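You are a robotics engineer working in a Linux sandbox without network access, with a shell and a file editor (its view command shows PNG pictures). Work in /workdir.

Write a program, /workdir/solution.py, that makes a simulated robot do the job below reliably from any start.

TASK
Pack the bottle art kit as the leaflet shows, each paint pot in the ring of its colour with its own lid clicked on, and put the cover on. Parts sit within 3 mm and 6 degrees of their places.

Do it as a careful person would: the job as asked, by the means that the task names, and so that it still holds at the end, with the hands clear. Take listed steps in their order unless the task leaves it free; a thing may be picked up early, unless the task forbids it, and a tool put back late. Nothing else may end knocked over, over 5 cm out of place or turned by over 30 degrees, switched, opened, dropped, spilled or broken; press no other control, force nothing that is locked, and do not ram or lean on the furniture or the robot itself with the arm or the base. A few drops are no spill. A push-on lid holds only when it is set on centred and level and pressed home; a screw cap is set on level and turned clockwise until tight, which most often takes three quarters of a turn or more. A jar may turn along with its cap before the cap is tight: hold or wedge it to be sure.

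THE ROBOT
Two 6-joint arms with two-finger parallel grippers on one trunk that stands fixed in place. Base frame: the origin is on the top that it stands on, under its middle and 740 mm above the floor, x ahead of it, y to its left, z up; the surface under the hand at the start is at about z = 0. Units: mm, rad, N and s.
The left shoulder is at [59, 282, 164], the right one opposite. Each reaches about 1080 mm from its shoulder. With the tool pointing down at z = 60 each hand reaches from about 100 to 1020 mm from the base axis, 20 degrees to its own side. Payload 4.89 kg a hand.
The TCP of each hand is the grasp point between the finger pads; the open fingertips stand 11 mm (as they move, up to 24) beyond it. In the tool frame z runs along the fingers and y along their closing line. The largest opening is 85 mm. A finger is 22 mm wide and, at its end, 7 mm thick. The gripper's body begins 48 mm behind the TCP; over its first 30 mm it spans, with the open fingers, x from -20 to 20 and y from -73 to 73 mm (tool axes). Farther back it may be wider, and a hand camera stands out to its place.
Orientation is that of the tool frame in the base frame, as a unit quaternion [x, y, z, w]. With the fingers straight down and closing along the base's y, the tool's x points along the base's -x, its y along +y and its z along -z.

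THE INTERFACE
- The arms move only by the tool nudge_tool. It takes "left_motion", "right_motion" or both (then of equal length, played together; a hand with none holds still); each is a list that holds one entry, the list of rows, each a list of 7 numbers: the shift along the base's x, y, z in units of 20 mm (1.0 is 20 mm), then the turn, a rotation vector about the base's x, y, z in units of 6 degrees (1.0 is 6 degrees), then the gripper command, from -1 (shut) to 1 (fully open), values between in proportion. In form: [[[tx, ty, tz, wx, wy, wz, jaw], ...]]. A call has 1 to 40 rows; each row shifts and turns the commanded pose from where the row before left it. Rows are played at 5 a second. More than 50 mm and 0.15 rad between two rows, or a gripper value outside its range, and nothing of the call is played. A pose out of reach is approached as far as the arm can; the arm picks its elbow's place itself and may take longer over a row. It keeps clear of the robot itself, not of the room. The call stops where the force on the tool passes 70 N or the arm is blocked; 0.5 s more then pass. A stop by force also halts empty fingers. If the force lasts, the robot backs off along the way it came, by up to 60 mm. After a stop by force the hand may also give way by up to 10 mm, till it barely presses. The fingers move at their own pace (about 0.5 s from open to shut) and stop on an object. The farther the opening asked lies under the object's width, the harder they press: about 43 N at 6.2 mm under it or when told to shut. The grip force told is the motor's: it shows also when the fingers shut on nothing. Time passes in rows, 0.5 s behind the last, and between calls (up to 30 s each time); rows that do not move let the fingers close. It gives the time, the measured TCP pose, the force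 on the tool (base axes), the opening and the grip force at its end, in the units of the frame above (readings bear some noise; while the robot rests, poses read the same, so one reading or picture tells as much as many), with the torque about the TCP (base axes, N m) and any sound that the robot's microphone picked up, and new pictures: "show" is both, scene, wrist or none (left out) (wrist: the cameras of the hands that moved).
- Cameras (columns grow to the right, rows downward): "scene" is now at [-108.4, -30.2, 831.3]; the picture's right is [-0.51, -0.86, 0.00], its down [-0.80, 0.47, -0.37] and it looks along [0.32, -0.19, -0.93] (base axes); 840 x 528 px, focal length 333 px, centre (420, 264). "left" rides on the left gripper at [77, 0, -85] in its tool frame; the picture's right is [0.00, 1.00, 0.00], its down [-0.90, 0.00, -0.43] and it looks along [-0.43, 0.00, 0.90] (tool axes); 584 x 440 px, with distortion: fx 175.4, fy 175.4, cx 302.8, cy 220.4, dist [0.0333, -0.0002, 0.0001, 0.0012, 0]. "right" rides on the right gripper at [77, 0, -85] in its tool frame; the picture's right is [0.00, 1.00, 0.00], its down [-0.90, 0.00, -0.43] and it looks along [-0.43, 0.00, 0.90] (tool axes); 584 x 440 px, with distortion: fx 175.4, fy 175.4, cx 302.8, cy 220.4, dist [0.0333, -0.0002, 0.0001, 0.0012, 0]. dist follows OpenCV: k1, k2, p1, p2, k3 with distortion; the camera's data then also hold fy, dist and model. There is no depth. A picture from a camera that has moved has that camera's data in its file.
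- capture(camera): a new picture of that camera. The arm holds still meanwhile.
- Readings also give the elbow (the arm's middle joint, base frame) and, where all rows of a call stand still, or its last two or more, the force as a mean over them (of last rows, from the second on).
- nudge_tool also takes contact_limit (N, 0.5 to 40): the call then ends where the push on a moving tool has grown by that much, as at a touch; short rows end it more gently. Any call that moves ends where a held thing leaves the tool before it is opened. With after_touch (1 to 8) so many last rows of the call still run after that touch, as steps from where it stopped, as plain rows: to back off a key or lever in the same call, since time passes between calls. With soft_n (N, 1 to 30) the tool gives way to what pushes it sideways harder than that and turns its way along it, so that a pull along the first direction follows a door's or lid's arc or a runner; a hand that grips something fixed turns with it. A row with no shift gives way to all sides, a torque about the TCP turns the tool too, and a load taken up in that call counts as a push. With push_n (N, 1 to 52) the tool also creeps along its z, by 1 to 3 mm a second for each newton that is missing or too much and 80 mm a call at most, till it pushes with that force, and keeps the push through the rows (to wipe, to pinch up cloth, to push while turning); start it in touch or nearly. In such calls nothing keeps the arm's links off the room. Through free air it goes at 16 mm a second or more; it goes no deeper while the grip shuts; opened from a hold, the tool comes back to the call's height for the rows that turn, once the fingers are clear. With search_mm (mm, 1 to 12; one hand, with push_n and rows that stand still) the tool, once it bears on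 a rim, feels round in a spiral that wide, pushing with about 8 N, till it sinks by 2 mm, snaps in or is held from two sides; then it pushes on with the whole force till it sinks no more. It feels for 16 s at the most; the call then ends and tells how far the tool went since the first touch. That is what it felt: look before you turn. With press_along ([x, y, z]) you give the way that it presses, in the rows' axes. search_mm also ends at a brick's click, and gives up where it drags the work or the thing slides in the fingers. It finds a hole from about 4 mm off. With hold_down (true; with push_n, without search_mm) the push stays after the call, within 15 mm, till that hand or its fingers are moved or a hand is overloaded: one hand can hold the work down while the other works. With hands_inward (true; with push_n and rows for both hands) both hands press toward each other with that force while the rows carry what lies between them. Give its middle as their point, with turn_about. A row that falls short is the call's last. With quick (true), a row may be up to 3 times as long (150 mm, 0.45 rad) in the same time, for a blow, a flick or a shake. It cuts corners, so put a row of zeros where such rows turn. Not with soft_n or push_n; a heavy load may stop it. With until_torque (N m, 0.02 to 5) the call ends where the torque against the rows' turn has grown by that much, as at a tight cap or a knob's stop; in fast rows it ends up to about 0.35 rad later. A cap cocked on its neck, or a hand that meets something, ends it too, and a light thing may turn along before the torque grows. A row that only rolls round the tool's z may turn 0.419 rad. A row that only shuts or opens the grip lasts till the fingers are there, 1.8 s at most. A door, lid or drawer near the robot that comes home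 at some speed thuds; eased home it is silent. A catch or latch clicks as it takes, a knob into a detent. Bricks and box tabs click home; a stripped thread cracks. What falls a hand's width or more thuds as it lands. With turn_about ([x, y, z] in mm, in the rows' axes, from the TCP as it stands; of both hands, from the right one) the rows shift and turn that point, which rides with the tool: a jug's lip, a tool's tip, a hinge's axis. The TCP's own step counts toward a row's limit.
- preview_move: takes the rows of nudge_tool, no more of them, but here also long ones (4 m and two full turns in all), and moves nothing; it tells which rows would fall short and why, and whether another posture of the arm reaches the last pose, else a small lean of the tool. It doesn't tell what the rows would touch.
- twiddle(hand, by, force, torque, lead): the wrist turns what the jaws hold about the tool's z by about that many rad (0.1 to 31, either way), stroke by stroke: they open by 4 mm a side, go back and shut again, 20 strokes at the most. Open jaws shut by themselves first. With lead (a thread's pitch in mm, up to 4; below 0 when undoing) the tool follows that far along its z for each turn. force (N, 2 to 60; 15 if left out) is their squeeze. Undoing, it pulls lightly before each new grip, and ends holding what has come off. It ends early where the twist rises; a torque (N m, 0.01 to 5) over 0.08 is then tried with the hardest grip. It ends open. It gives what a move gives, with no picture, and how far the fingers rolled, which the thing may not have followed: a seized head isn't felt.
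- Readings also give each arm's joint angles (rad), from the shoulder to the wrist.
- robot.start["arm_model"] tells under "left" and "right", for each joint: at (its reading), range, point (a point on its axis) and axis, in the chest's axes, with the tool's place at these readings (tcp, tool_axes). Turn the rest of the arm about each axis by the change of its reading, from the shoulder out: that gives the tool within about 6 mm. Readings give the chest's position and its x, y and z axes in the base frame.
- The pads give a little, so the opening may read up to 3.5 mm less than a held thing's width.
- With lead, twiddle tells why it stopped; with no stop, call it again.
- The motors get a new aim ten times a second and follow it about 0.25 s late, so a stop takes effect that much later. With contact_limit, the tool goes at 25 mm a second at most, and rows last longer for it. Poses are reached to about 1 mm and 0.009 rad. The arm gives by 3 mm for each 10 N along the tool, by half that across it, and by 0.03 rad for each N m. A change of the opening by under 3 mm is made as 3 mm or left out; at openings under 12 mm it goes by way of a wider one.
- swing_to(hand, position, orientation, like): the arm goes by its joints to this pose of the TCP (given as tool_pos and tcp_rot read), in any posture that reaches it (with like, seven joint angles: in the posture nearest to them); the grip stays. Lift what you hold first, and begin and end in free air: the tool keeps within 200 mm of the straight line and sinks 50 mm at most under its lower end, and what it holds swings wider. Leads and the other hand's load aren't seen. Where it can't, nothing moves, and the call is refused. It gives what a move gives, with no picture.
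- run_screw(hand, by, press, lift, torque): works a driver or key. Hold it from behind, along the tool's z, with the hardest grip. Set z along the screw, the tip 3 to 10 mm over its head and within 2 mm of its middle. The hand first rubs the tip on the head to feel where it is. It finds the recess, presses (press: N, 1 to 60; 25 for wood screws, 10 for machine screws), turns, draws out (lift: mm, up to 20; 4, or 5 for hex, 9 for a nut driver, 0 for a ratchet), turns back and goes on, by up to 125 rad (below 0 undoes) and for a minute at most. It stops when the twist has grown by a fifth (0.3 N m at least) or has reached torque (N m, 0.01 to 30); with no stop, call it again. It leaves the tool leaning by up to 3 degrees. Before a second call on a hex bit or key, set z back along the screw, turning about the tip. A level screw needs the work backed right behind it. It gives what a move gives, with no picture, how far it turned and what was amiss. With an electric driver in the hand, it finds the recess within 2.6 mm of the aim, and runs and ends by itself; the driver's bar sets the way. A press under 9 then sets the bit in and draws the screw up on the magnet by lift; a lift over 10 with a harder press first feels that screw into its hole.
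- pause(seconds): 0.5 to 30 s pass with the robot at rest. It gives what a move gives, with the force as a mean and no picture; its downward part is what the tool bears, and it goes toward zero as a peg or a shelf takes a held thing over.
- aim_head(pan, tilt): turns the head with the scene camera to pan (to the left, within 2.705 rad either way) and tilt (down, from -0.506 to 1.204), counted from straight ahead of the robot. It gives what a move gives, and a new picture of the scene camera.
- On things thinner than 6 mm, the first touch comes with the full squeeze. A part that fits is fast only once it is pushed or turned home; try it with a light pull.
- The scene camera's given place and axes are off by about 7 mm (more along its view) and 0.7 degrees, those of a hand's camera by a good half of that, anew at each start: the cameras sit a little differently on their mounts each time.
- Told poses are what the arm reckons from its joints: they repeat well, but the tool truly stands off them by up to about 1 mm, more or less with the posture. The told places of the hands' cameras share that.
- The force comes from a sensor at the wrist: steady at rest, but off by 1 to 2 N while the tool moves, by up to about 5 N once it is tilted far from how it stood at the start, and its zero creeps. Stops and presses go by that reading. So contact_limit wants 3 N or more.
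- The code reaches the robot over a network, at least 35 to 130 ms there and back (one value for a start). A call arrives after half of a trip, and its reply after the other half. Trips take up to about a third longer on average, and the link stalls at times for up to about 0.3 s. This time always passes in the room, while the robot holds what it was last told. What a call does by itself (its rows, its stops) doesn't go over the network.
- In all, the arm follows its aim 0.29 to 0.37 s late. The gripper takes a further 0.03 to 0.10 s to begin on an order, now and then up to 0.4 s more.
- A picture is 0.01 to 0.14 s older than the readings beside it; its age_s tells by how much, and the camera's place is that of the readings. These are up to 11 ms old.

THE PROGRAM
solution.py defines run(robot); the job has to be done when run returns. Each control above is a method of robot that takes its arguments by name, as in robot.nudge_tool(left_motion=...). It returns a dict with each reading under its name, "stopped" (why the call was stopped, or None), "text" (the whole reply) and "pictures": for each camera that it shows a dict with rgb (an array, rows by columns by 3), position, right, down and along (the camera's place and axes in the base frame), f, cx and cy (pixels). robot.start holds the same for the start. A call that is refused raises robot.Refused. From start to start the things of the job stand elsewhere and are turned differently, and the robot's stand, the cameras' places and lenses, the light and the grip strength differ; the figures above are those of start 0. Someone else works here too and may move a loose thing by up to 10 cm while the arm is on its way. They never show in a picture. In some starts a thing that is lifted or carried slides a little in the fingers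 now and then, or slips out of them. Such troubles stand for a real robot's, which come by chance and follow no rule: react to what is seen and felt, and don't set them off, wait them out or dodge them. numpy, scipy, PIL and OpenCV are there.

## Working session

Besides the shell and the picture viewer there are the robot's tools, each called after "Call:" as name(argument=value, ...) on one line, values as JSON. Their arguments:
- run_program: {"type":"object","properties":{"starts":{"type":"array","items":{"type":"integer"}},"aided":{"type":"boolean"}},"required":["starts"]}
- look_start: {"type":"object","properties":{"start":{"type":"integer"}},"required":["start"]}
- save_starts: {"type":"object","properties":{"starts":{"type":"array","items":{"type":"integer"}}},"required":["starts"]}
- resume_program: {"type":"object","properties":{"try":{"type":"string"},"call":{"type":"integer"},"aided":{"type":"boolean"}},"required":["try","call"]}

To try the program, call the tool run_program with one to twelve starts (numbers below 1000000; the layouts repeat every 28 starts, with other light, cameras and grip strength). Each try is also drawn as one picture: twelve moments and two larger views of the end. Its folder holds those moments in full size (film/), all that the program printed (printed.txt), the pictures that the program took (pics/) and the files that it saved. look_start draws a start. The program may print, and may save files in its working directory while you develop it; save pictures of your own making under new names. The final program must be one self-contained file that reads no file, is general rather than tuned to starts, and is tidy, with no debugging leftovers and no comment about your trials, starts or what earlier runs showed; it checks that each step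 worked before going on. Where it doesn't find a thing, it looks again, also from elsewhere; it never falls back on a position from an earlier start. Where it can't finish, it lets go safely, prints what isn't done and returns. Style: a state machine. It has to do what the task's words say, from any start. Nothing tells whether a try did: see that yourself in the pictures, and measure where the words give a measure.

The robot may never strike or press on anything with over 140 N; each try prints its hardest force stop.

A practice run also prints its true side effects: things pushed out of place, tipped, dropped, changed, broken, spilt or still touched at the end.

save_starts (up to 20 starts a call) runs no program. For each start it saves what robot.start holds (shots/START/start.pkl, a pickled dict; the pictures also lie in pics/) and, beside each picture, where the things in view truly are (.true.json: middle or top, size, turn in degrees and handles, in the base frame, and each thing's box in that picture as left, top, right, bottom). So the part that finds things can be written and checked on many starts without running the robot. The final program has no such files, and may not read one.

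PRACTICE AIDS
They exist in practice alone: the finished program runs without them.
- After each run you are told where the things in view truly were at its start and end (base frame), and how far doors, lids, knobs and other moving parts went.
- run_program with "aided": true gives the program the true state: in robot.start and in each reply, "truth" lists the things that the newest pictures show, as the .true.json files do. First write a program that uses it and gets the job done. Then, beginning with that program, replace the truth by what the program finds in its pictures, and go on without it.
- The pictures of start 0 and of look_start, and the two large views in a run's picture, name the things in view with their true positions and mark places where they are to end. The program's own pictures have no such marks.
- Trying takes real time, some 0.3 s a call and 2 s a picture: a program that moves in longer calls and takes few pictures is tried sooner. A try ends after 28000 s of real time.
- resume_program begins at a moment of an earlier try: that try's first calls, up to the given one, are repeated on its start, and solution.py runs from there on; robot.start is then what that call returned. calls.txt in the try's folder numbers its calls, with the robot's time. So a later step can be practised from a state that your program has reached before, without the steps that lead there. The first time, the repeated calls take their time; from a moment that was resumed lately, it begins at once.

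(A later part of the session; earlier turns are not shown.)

```bash
cd /workdir; ls; cat xlib.py; cat vis0.py; cat ortho.py; cat show.py; cat tab.py
```

```text
body.py
fix5.pkl
met1.py
met2.py
mont.py
ortho.py
pics
runs
shots
show.py
solution.py
start0
tab.py
vis0.py
xlib.py
import numpy as np, pickle, json
from scipy.spatial.transform import Rotation as Rot
DOWN=np.array([[-1.,0,0],[0,1,0],[0,0,-1]])
def Rz(a): return Rot.from_euler('z',a,degrees=True).as_matrix()
def Ry(a): return Rot.from_euler('y',a,degrees=True).as_matrix()
def Rx(a): return Rot.from_euler('x',a,degrees=True).as_matrix()
class B:
    def __init__(s,robot):
        s.r=robot; s.last=robot.start; s.jaw={'left':1,'right':1}; s.log=[]
    def pose(s,h):
        return np.array(s.last[h+'_tool_pos'],float), Rot.from_quat(s.last[h+'_tcp_rot']).as_matrix()
    def go(s,h,p=None,R=None,jaw=None,step=40,astep=0.13,**kw):
        p0,R0=s.pose(h)
        p=p0 if p is None else np.array(p,float); R=R0 if R is None else R
        if jaw is not None: s.jaw[h]=jaw
        w=Rot.from_matrix(R@R0.T).as_rotvec(); d=p-p0
        n=int(max(1,np.ceil(np.linalg.norm(d)/step),np.ceil(np.linalg.norm(w)/astep)))
        row=[*map(float,d/n/20),*map(float,np.degrees(w)/n/6),float(s.jaw[h])]
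        while n>0:
            k=min(n,40); n-=k
            s.last=s.r.nudge_tool(**{h+'_motion':[[row]*k]},**kw)
            if s.last['stopped']: LOG('STOP',s.last['stopped'][:90]); break
        q,Q=s.pose(h)
        LOG(h,'goal',np.round(p,1),'err',np.round(q-p,1),np.round(np.degrees(Rot.from_matrix(Q@R.T).as_rotvec()),1),'q',s.last[h+'_joint angles'],'F',s.last[h+'_ft_force'],'w',s.last[h+'_gripper_width'],s.last[h+'_finger_force'])
        return s.last
    def snap(s,c):
        r=s.r.capture(camera=c)
        s.log.append(dict(cam=c,pic=r['pictures'][c],read={k:v for k,v in s.last.items() if k!='pictures'},reply={k:v for k,v in r.items() if k!='pictures'}))
        return r
    def save(s,n='log.pkl'): pickle.dump(s.log,open(n,'wb'))
def LOG(*a):
    with open('log.txt','a') as f: print(*a,file=f)
CAM=np.array([77,0,-85.])
def view(b,h,target,yaw,tilt,dist):
    R=Rz(yaw)@Ry(-(tilt-10))@DOWN
    d=Rz(yaw)@np.array([np.sin(np.radians(tilt)),0,-np.cos(np.radians(tilt))])
    p=np.array(target)-d*dist-R@CAM
    b.go(h,[p[0],p[1],max(p[2],130)],R); b.go(h,p,R); b.snap(h); b.go(h,[p[0],p[1],max(p[2],130)],R)
def still(b,h,jaw,n=3,**kw):
    b.jaw[h]=jaw
    b.last=b.r.nudge_tool(**{h+'_motion':[[[0,0,0,0,0,0,float(jaw)]]*n]},**kw)
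    LOG('still',jaw,brief(b,h)); return b.last
def brief(b,h):
    r=b.last
    return f"t {r['clock']} p {r[h+'_tool_pos']} F {r[h+'_ft_force']} M {r[h+'_wrist_torque']} w {r[h+'_gripper_width']} g {r[h+'_finger_force']} "+' | '.join(l[:170] for l in r['text'].split('\n') if not l.startswith(('left','right','chest','head','clock','hardest','stops so','truth','stopped in')))
def J(w): return 2*w/85-1

def tru(b,h,*names):
    r=b.snap(h)
    for t in r['truth']:
        if t['name'] in names: LOG('   TRUE',t['name'],t['centre'],'yaw',t['yaw'],'tilt',t['tilt'],t['foot_top_z'])
def tip(w): return float(np.interp(w,[0,15,30,46,60,85],[23.8,24.2,23.3,21.4,18.9,11]))
def pick(b,h,xy,ztip,w,R=DOWN,under=3):
    b.go(h,[*xy,100],R,jaw=J(w+16)); b.go(h,[*xy,ztip+tip(w)],R,step=15); still(b,h,J(w-under)); b.go(h,[*xy,100],R,step=15); LOG('lifted',brief(b,h))
def rel(b,h,d,n=1,**kw):
    p0=b.pose(h)[0]
    b.last=b.r.nudge_tool(**{h+'_motion':[[[*[float(x)/20/n for x in d],0,0,0,float(b.jaw[h])]]*n]},**kw)
    p,R=b.pose(h); return p-p0
def fine(b,h,p,tol=.25,n=6):
    for i in range(n):
        e=np.array(p)-b.pose(h)[0]
        if np.abs(e[:2]).max()<tol: break
        rel(b,h,e)
    LOG('  fine',i,(b.pose(h)[0]-p).round(1))
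import numpy as np, cv2, pickle
from scipy.spatial.transform import Rotation as Rot
from scipy.optimize import least_squares
from scipy.ndimage import map_coordinates, gaussian_filter1d
class View:
    def __init__(s,pic,fix=np.zeros(6)):
        s.rgb=pic['rgb']; s.img=s.rgb.astype(np.float32)
        s.R0=Rot.from_matrix(np.column_stack([pic['right'],pic['down'],pic['along']])).as_matrix(); s.p0=np.array(pic['position'],float)
        s.f=pic['f']; s.c=np.array([pic['cx'],pic['cy']]); s.k=np.array(pic.get('dist',np.zeros(5)))
        s.set(fix)
    def set(s,fix):
        s.p=s.p0+s.R0@fix[:3]; s.R=s.R0@Rot.from_rotvec(fix[3:6]).as_matrix()
    def proj(s,P):
        q=(np.asarray(P,float)-s.p)@s.R; z=np.maximum(q[...,2],1e-3); x=q[...,0]/z; y=q[...,1]/z
        r=np.minimum(x*x+y*y,20); k1,k2,p1,p2,k3=s.k; g=1+r*(k1+r*(k2+r*k3))
        return np.stack([x*g+2*p1*x*y+p2*(r+2*x*x),y*g+p1*(r+2*y*y)+2*p2*x*y],-1)*s.f+s.c
    def ray(s,uv):
        uv=np.asarray(uv,float); K=np.array([[s.f,0,s.c[0]],[0,s.f,s.c[1]],[0,0,1]])
        n=cv2.undistortPointsIter(uv.reshape(-1,1,2),K,s.k,None,None,(3,30,1e-9)).reshape(uv.shape)
        return np.concatenate([n,np.ones(n.shape[:-1]+(1,))],-1)@s.R.T
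    def onz(s,uv,z):
        d=s.ray(uv); return s.p+d*((z-s.p[2])/d[...,2:3])
    def sample(s,uv):
        uv=np.asarray(uv,np.float32); sh=uv.shape[:-1]
        u=uv.reshape(sh[0],-1,2)
        return cv2.remap(s.img,u,None,cv2.INTER_CUBIC,borderValue=0).reshape(sh+(3,))
    def edges(s,P,P2,reach):
        a=s.proj(P); t=s.proj(P2)-a; n=np.stack([t[:,1],-t[:,0]],1); n/=np.linalg.norm(n,axis=1,keepdims=True)
        o=np.arange(-reach-1,reach+1.01,.25)
        c=s.sample(a[:,None]+n[:,None]*o[None,:,None])
        g=np.linalg.norm(gaussian_filter1d(c,2,axis=1,order=1),axis=2)*4
        i=g[:,4:-4].argmax(1)+4; r=np.arange(len(i)); l,m,h=g[r,i-1],g[r,i],g[r,i+1]
        d=o[i]+.25*np.clip((l-h)/(2*(l-2*m+h)-1e-9),-1,1)
        e=a+n*d[:,None]
        ok=(m>=l)&(m>=h)&(m>6)&(e[:,0]>3)&(e[:,0]<580)&(e[:,1]>3)&(e[:,1]<250)
        return e,n,ok
def circ(c,r,n=40,ph=0):
    a=np.arange(n)*2*np.pi/n+ph
    return np.array(c)+r*np.stack([np.cos(a),np.sin(a),0*a],1)
from vis0 import *
def ortho(v,o,ex,ey,xr,yr,s,grid=10):
    xs=np.arange(xr[0],xr[1],1/s); ys=np.arange(yr[1],yr[0],-1/s)
    P=np.array(o,float)+xs[None,:,None]*np.array(ex)+ys[:,None,None]*np.array(ey)
    im=np.clip(v.sample(v.proj(P))*1.3,0,255).astype(np.uint8)[:,:,::-1].copy()
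    ov=im.copy()
    for x in range(int(np.ceil(xr[0]/grid))*grid,int(xr[1]),grid):
        u=int(round((x-xr[0])*s)); cv2.line(ov,(u,0),(u,im.shape[0]),(255,255,0),1)
        if x%(2*grid)==0: cv2.putText(im,str(x),(u+1,12),0,.4,(0,255,255),1); cv2.putText(ov,str(x),(u+1,12),0,.4,(0,255,255),1)
    for y in range(int(np.ceil(yr[0]/grid))*grid,int(yr[1]),grid):
        u=int(round((yr[1]-y)*s)); cv2.line(ov,(0,u),(im.shape[1],u),(255,255,0),1)
        if y%(2*grid)==0 or grid<10: cv2.putText(im,str(y),(1,u-1),0,.4,(0,255,255),1); cv2.putText(ov,str(y),(1,u-1),0,.4,(0,255,255),1)
    return cv2.addWeighted(im,.75,ov,.25,0)
import pickle,cv2,numpy as np,sys
def sheet(ims,cols,out):
    ims=list(ims)
    while len(ims)%cols: ims.append(ims[0]*0)
    cv2.imwrite(out,np.vstack([np.hstack(ims[i:i+cols]) for i in range(0,len(ims),cols)]))
if __name__=='__main__':
    L=pickle.load(open(sys.argv[1]+'/log.pkl','rb'))
    idx=eval(sys.argv[2]); ims=[]
    for i in idx:
        im=L[i]['pic']['rgb'][:,:,::-1].copy(); cv2.putText(im,str(i),(5,430),0,.8,(0,0,255),2); ims.append(im)
    sheet(ims,3,'pics/a.png')
import json,pickle,glob
import sys
for s in eval(sys.argv[1]):
    T={}
    for c in ['scene','left','right']:
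        for t in json.load(open(f'shots/{s}/pics/000_{c}.true.json'))['things']:
            T[t['name']]=t
    d=pickle.load(open(f'shots/{s}/start.pkl','rb'))
    print('==',s,d['left_tool_pos'],d['right_tool_pos'],d['head pan, tilt'],d['pictures']['scene']['position'],d['chest position'], d['pictures']['scene']['f'], d['pictures']['left']['f'], d['pictures']['right']['f'])
    print('  '+'; '.join(f"{n.replace(' kit','').replace('kit ','')} {[int(v) for v in t['centre']]} {int(t['yaw']) if not 'pot' in n else ''}{' tilt%d'%t['tilt'] if t['tilt'] and 'brush' not in n else ''}" for n,t in T.items()))
```

View /workdir/start0/pics/000_scene.png

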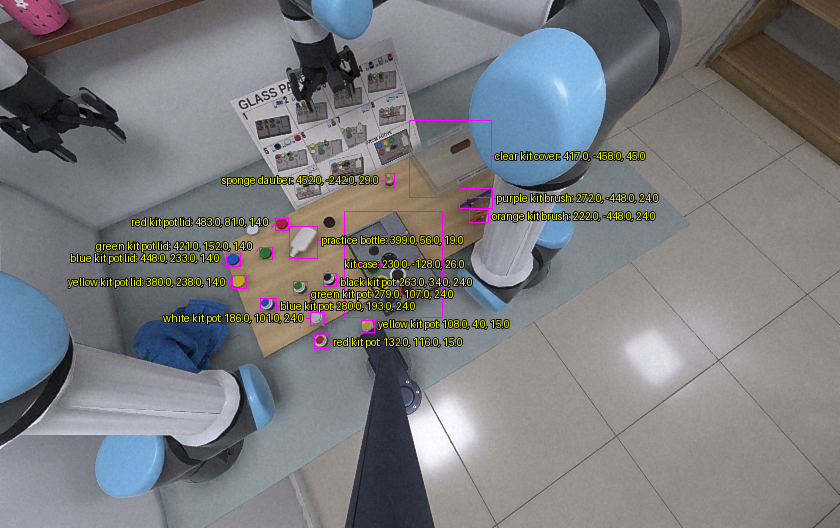

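```bash
cd /workdir; python3 - <<'E'
import json,pickle
sh={'kit case':'case','clear kit cover':'cover','sponge dauber':'daub','practice bottle':'bot'}
for s in range(28):
    T={}
    for c in ['scene','left','right']:
        for t in json.load(open(f'shots/{s}/pics/000_{c}.true.json'))['things']:
            T[t['name']]=t
    o=[]
    for n,t in sorted(T.items(),key=lambda x:x[0][::-1]):
        m=sh.get(n) or (n[:3]+('L' if 'lid' in n else 'P' if 'pot' in n else 'B'))
        c=[int(v) for v in t['centre']]
        o.append(f"{m} {c[0]},{c[1]}"+(f",{c[2]}" if m[-1] in 'LP' and c[2] not in (14,24) else '')+(f" y{int(t['yaw'])}" if n in sh and m!='daub' else '')+(f" t{int(t['tilt'])}" if t['tilt'] and 'brush' not in n else ''))
    print(s,'; '.join(o))
E
python3 -c "
import json;print(json.load(open('/workdir/shots/0/pics/000_scene.true.json'))['things'][:3])"
```

```text
0 redL 483,81; bluL 448,233; greL 421,152; yelL 380,238; bot 399,56 y33; case 230,-128 y-1; oraB 222,-448; purB 272,-448; daub 452,-242; cover 417,-458 y-90; redP 132,116,15; whiP 186,101; bluP 280,193; blaP 263,34; greP 279,107; yelP 108,4,15
1 redL 466,-68; bluL 445,211; greL 500,266; yelL 451,336; bot 450,20 y-11; case 155,-31 y-89 t6; oraB 222,-347; purB 272,-347; daub 426,-162; cover 417,-358 y-90; redP 38,123,15; whiP 190,306; bluP 259,256; blaP 287,112; greP 241,152; yelP 179,126
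2 redL 496,175; bluL 418,267; greL 372,176; yelL 441,-84; bot 449,68 y88; case 262,-128 y-90; oraB 222,-398; purB 272,-398; daub 382,-194; cover 373,-406 y89; redP 194,283; whiP 83,163,15; bluP 332,113; blaP 114,-47,15; greP 285,245; yelP 179,58
3 redL 479,83; bluL 388,177; greL 430,301; yelL 455,246; bot 431,-48 y-5; case 217,-45 y-8; oraB 222,-347; purB 272,-347; daub 355,-170; cover 417,-358 y-90; redP 222,242; whiP 169,167; bluP 297,207; blaP 224,187; greP 304,307; yelP 46,121,15
4 redL 346,224; whiL 438,197; bluL 393,-38; greL 381,46; yelL 525,124,5; bot 434,-142 y86; case 262,-178 y-90; purB 273,-447; daub 469,-290; cover 417,-458 y-90; redP 118,66,15; whiP 175,78; bluP 241,198; blaP 287,12; greP 318,122; yelP 91,-6,15
5 redL 422,-73; bluL 375,287; greL 372,168; yelL 520,175,10 t20; bot 419,17 y178; case 262,-78 y-90; oraB 222,-348; purB 272,-348; daub 330,-273; cover 428,-433 y-172; redP 180,224; whiP 44,275,15; bluP 337,118; blaP 274,285; greP 118,11,15; yelP 55,136,15
6 redL 356,186; bluL 442,218; greL 448,292; yelL 499,231; bot 341,-46 y66; case 127,-168 y-2 t4; oraB 204,-344; purB 254,-346; daub 440,-167; cover 370,-369 y-83; redP 176,219; whiP 170,324; bluP 234,203; blaP 328,101; greP 331,35; yelP 187,144
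7 redL 461,57; bluL 445,1; greL 387,182; yelL 394,269; bot 511,208 y-119; case 181,-153 y-180; oraB 222,-348; purB 272,-348; daub 471,-193; cover 463,-411 y-10; redP 41,238,15; whiP 86,122,15; bluP 246,231; blaP 287,112; greP 279,296; yelP 196,118
8 redL 436,352; whiL 422,277; bluL 363,314; greL 427,155; yelL 500,349; bot 444,71 y-149; case 262,22 y-90; oraB 222,-248; purB 272,-248; daub 381,-75; cover 494,-316 y8; redP 1,179,15; bluP 302,277; blaP 238,327; greP 108,113,15; yelP 53,264,15
9 redL 423,323; bluL 481,219; greL 373,86; yelL 386,221; bot 441,-47 y60; case 262,-78 y-90; oraB 222,-348; purB 272,-348; daub 452,-161; cover 480,-473 y-158 t3; redP 203,127; whiP 215,325; bluP 265,300; blaP 323,302; greP 306,208; yelP 168,177
10 redL 397,60; bluL 516,175,11 t24; greL 457,330; yelL 394,321; bot 432,-43 y-138; case 225,-113 y173; oraB 222,-348; purB 272,-348; daub 419,-184; cover 480,-451 y-155 t3; redP 170,98; whiP 76,65,15; bluP 251,303; blaP 341,38; greP 307,229; yelP 221,152
11 redL 451,95; bluL 357,205; greL 476,266; yelL 502,193; bot 407,6 y12; case 154,-140 y-177 t4; oraB 222,-348; purB 272,-348; daub 329,-140; cover 417,-358 y-90; redP 148,70 t90; whiP 185,213; bluP 225,9; blaP 288,2; greP 287,62; yelP 115,103,15
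12 redL 409,31; bluL 516,117,11 t23; greL 357,12; yelL 475,49; bot 407,-117 y-164; case 262,-178 y-90; oraB 222,-448; purB 272,-448; daub 409,-198; cover 417,-458 y-90; redP 130,-6,15; whiP 89,123,15; bluP 228,48; blaP 327,205; greP 225,154; yelP 202,0
13 redL 512,195,12 t30; whiL 393,213; bluL 415,49; greL 474,47; yelL 471,251; bot 441,-37 y113; case 262,-78 y-90; oraB 222,-348; purB 272,-348; daub 452,-107; cover 417,-358 y-90; redP 194,229; bluP 305,302; blaP 284,254; greP 337,247; yelP 147,129,15
14 redL 512,102,12 t31; whiL 441,232; bluL 440,75; greL 404,-93; yelL 397,-161; bot 434,-15 y98; case 166,-158 y88; purB 272,-448; daub 420,-355; cover 490,-515 y-5; redP 173,134; whiP 180,221; bluP 263,124; blaP 244,209; greP 299,13; yelP 200,26
15 redL 422,112; bluL 513,188,12 t28; greL 438,176; yelL 350,156; bot 412,39 y69; case 262,-78 y-90; oraB 222,-348; purB 272,-348; daub 478,-266; cover 463,-397 y175; redP 59,111,15; whiP 114,134,15; bluP 129,-2,15; blaP 287,112; greP 271,292; yelP 202,308
16 redL 416,172; bluL 372,265; greL 388,-1; yelL 471,83; bot 457,-26 y-11; case 262,-78 y-90; oraB 222,-348; purB 272,-348; daub 415,-184; cover 417,-358 y-90; redP 107,92,15; whiP 127,196,15; bluP 305,120; blaP 241,172; greP 311,245; yelP 187,280
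17 redL 499,175; bluL 439,105; greL 421,182; yelL 376,78; bot 407,-40 y-56; case 211,-107 y-90; oraB 222,-348; purB 272,-348; daub 324,-126; cover 417,-358 y-90; redP 67,166,15; whiP 112,112,15; bluP 241,102; blaP 310,87; greP 279,301; yelP -4,119,15
18 redL 457,-34; bluL 512,167,12 t31; greL 379,-76; yelL 467,36; bot 454,-118 y-171; case 218,-169 y180; oraB 222,-448; purB 272,-448; daub 378,-258; cover 417,-458 y-90; redP 214,137; whiP 137,-10 t90; bluP 258,59; blaP 333,65; greP 304,197; yelP 135,65,15
19 redL 400,16; bluL 523,125,5; greL 492,206; yelL 467,59; bot 441,-101 y-59; case 207,-123 y177; oraB 222,-398; purB 272,-398; daub 471,-171; cover 417,-408 y-90; redP 135,136 t90; whiP 139,201 t90; bluP 241,70; blaP 309,34; greP 269,148; yelP 217,211
20 redL 417,-135; bluL 454,117; greL 368,51; yelL 410,227; bot 353,-51 y-66; case 204,-114 y90; oraB 222,-397; purB 273,-397; daub 376,-315; cover 480,-475 y24; redP 137,83 t90; whiP 219,157; bluP 304,178; blaP 286,88; greP 249,249; yelP 60,151,15
21 redL 392,297; bluL 470,275; greL 383,-86; yelL 471,325; bot 462,-34 y-167; case 262,-78 y-90; oraB 222,-348; purB 272,-348; daub 435,-142; cover 417,-358 y-90; redP 120,241,15; whiP 101,61,15; bluP 239,93; blaP 281,181; greP 341,305; yelP 49,144,15
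22 redL 465,146; whiL 468,-58; bluL 354,189; greL 411,132; yelL 488,216; bot 441,-175 y-126; case 160,-211 y7 t4; purB 273,-447; daub 415,-280; cover 449,-533 y-27; redP 37,115,15; whiP 135,91 t90; bluP 303,203; blaP 333,-6; greP 236,195; yelP 223,91
23 redL 377,93; whiL 457,217; bluL 475,85; greL 386,223; yelL 468,144; bot 422,-118 y-82; case 167,-201 y-8 t4; purB 273,-447; daub 411,-273; cover 407,-477 y90; redP 178,34; whiP 60,121,15; bluP 299,5; blaP 112,-67,15; greP 247,210; yelP 67,47,15
24 redL 456,-3; bluL 467,95; greL 362,28; yelL 356,220; bot 432,-110 y124; case 262,-178 y-90; oraB 222,-448; purB 272,-448; daub 405,-201; cover 417,-458 y-90; redP 123,37,15; whiP 193,194; bluP 231,61; blaP 297,200; greP 287,123; yelP 66,-107,15
25 redL 381,337; bluL 399,-77; greL 374,165; yelL 514,241,11 t26; bot 446,25 y0; case 262,-78 y-90; oraB 222,-348; purB 272,-348; daub 457,-107; cover 417,-358 y-90; redP 185,260; whiP 201,326; bluP 326,182; blaP 249,268; greP 246,192; yelP -8,112,15
26 redL 419,-15; bluL 469,94; greL 472,-30; yelL 357,266; bot 490,235 y178; case 190,-164 y-1; oraB 222,-347; purB 272,-347; daub 456,-170; cover 417,-358 y-90; redP 216,127; whiP 181,187; bluP 239,223; blaP 277,127; greP 284,277; yelP 90,58,15
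27 redL 452,74; whiL 405,192; bluL 359,299; greL 456,313; yelL 493,255; bot 389,45 y-1; case 262,-78 y-90; oraB 222,-348; purB 272,-348; daub 421,-273; cover 442,-407 y178; redP 222,272; bluP 302,189; blaP 307,92; greP 243,83; yelP 28,80,15
[{'name': 'kit case', 'centre': [230.0, -128.0, 26.0], 'size': [252.0, 162.0, 34.0], 'yaw': -1.0, 'tilt': 0, 'foot_top_z': [9.0, 43.0], 'box': [344, 211, 442, 317]}, {'name': 'blue kit pot', 'centre': [280.0, 193.0, 24.0], 'size': [28.0, 28.0, 30.0], 'yaw': 5.0, 'tilt': 0, 'foot_top_z': [9.0, 39.0], 'box': [260, 298, 276, 311]}, {'name': 'yellow kit pot', 'centre': [108.0, 4.0, 15.0], 'size': [28.0, 28.0, 30.0], 'yaw': 123.0, 'tilt': 0, 'foot_top_z': [0.0, 30.0], 'box': [361, 320, 374, 332]}]
```

```bash
cd /workdir; python3 - <<'E'
import pickle
for r in ['004','005','006','007','008','009']:
    try:
        L=pickle.load(open(f'runs/{r}_start2/log.pkl','rb'))
        print(r,len(L),[(i,l['cam'][0],[int(v) for v in l['pic']['position']]) for i,l in enumerate(L)][:14])
    except Exception as e: print(r,e)
E
python3 show.py runs/005_start2 "[0,1,2,3,4,5]"
```

```text
004 17 [(0, 'r', [525, 11, 279]), (1, 'r', [524, -126, 279]), (2, 'r', [524, -268, 279]), (3, 'r', [475, 13, 203]), (4, 'r', [476, -128, 203]), (5, 'r', [476, -267, 202]), (6, 'r', [432, 13, 136]), (7, 'r', [433, -128, 135]), (8, 'r', [433, -267, 135]), (9, 'r', [222, -127, 237]), (10, 'r', [202, -69, 186]), (11, 'r', [201, -190, 186]), (12, 'r', [212, -398, 206]), (13, 'r', [321, -405, 245])]
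005 23 [(0, 'r', [254, -100, 198]), (1, 'r', [165, -99, 152]), (2, 'r', [270, -124, 198]), (3, 'r', [283, -220, 150]), (4, 'r', [299, -124, 199]), (5, 'r', [312, -99, 198]), (6, 'r', [284, -99, 292]), (7, 'r', [234, -186, 203]), (8, 'r', [270, -74, 198]), (9, 'r', [298, -16, 177]), (10, 'r', [283, -100, 231]), (11, 'r', [220, -317, 184]), (12, 'r', [357, -406, 241]), (13, 'r', [347, -265, 213])]
006 19 [(0, 'r', [254, -98, 199]), (1, 'r', [284, -219, 151]), (2, 'r', [310, -115, 197]), (3, 'r', [333, -59, 216]), (4, 'r', [329, -53, 216]), (5, 'r', [325, -39, 214]), (6, 'r', [323, -33, 214]), (7, 'r', [345, -275, 119]), (8, 'r', [448, -54, 63]), (9, 'r', [448, 68, 140]), (10, 'r', [326, 68, 64]), (11, 'r', [372, -276, 146]), (12, 'r', [278, -385, 181]), (13, 'r', [182, 80, 128])]
007 17 [(0, 'r', [253, 113, 186]), (1, 'r', [239, -32, 156]), (2, 'r', [237, -31, 155]), (3, 'r', [237, -32, 144]), (4, 'r', [236, -31, 156]), (5, 'r', [236, -32, 155]), (6, 'r', [234, -32, 155]), (7, 'r', [236, -32, 154]), (8, 'r', [235, -32, 186]), (9, 'r', [317, 203, 186]), (10, 'r', [239, -31, 151]), (11, 'r', [237, -32, 150]), (12, 'r', [237, -32, 150]), (13, 'r', [235, -30, 146])]
008 12 [(0, 'r', [101, 57, 186]), (1, 'r', [235, -79, 158]), (2, 'r', [235, -79, 143]), (3, 'r', [235, -80, 186]), (4, 'r', [363, -83, 186]), (5, 'r', [240, -79, 159]), (6, 'r', [236, -77, 159]), (7, 'r', [235, -78, 158]), (8, 'r', [236, -78, 158]), (9, 'r', [236, -79, 153]), (10, 'r', [236, -78, 139]), (11, 'r', [234, -80, 168])]
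009 22 [(0, 'r', [235, -79, 178]), (1, 'r', [236, -78, 159]), (2, 'r', [234, -80, 177]), (3, 'r', [304, -194, 186]), (4, 'r', [214, -169, 153]), (5, 'r', [213, -168, 163]), (6, 'r', [211, -170, 159]), (7, 'r', [212, -169, 196]), (8, 'r', [379, 70, 186]), (9, 'r', [352, -217, 186]), (10, 'r', [351, -217, 144]), (11, 'r', [351, -217, 138]), (12, 'r', [350, -217, 188]), (13, 'r', [270, -468, 187])]
```

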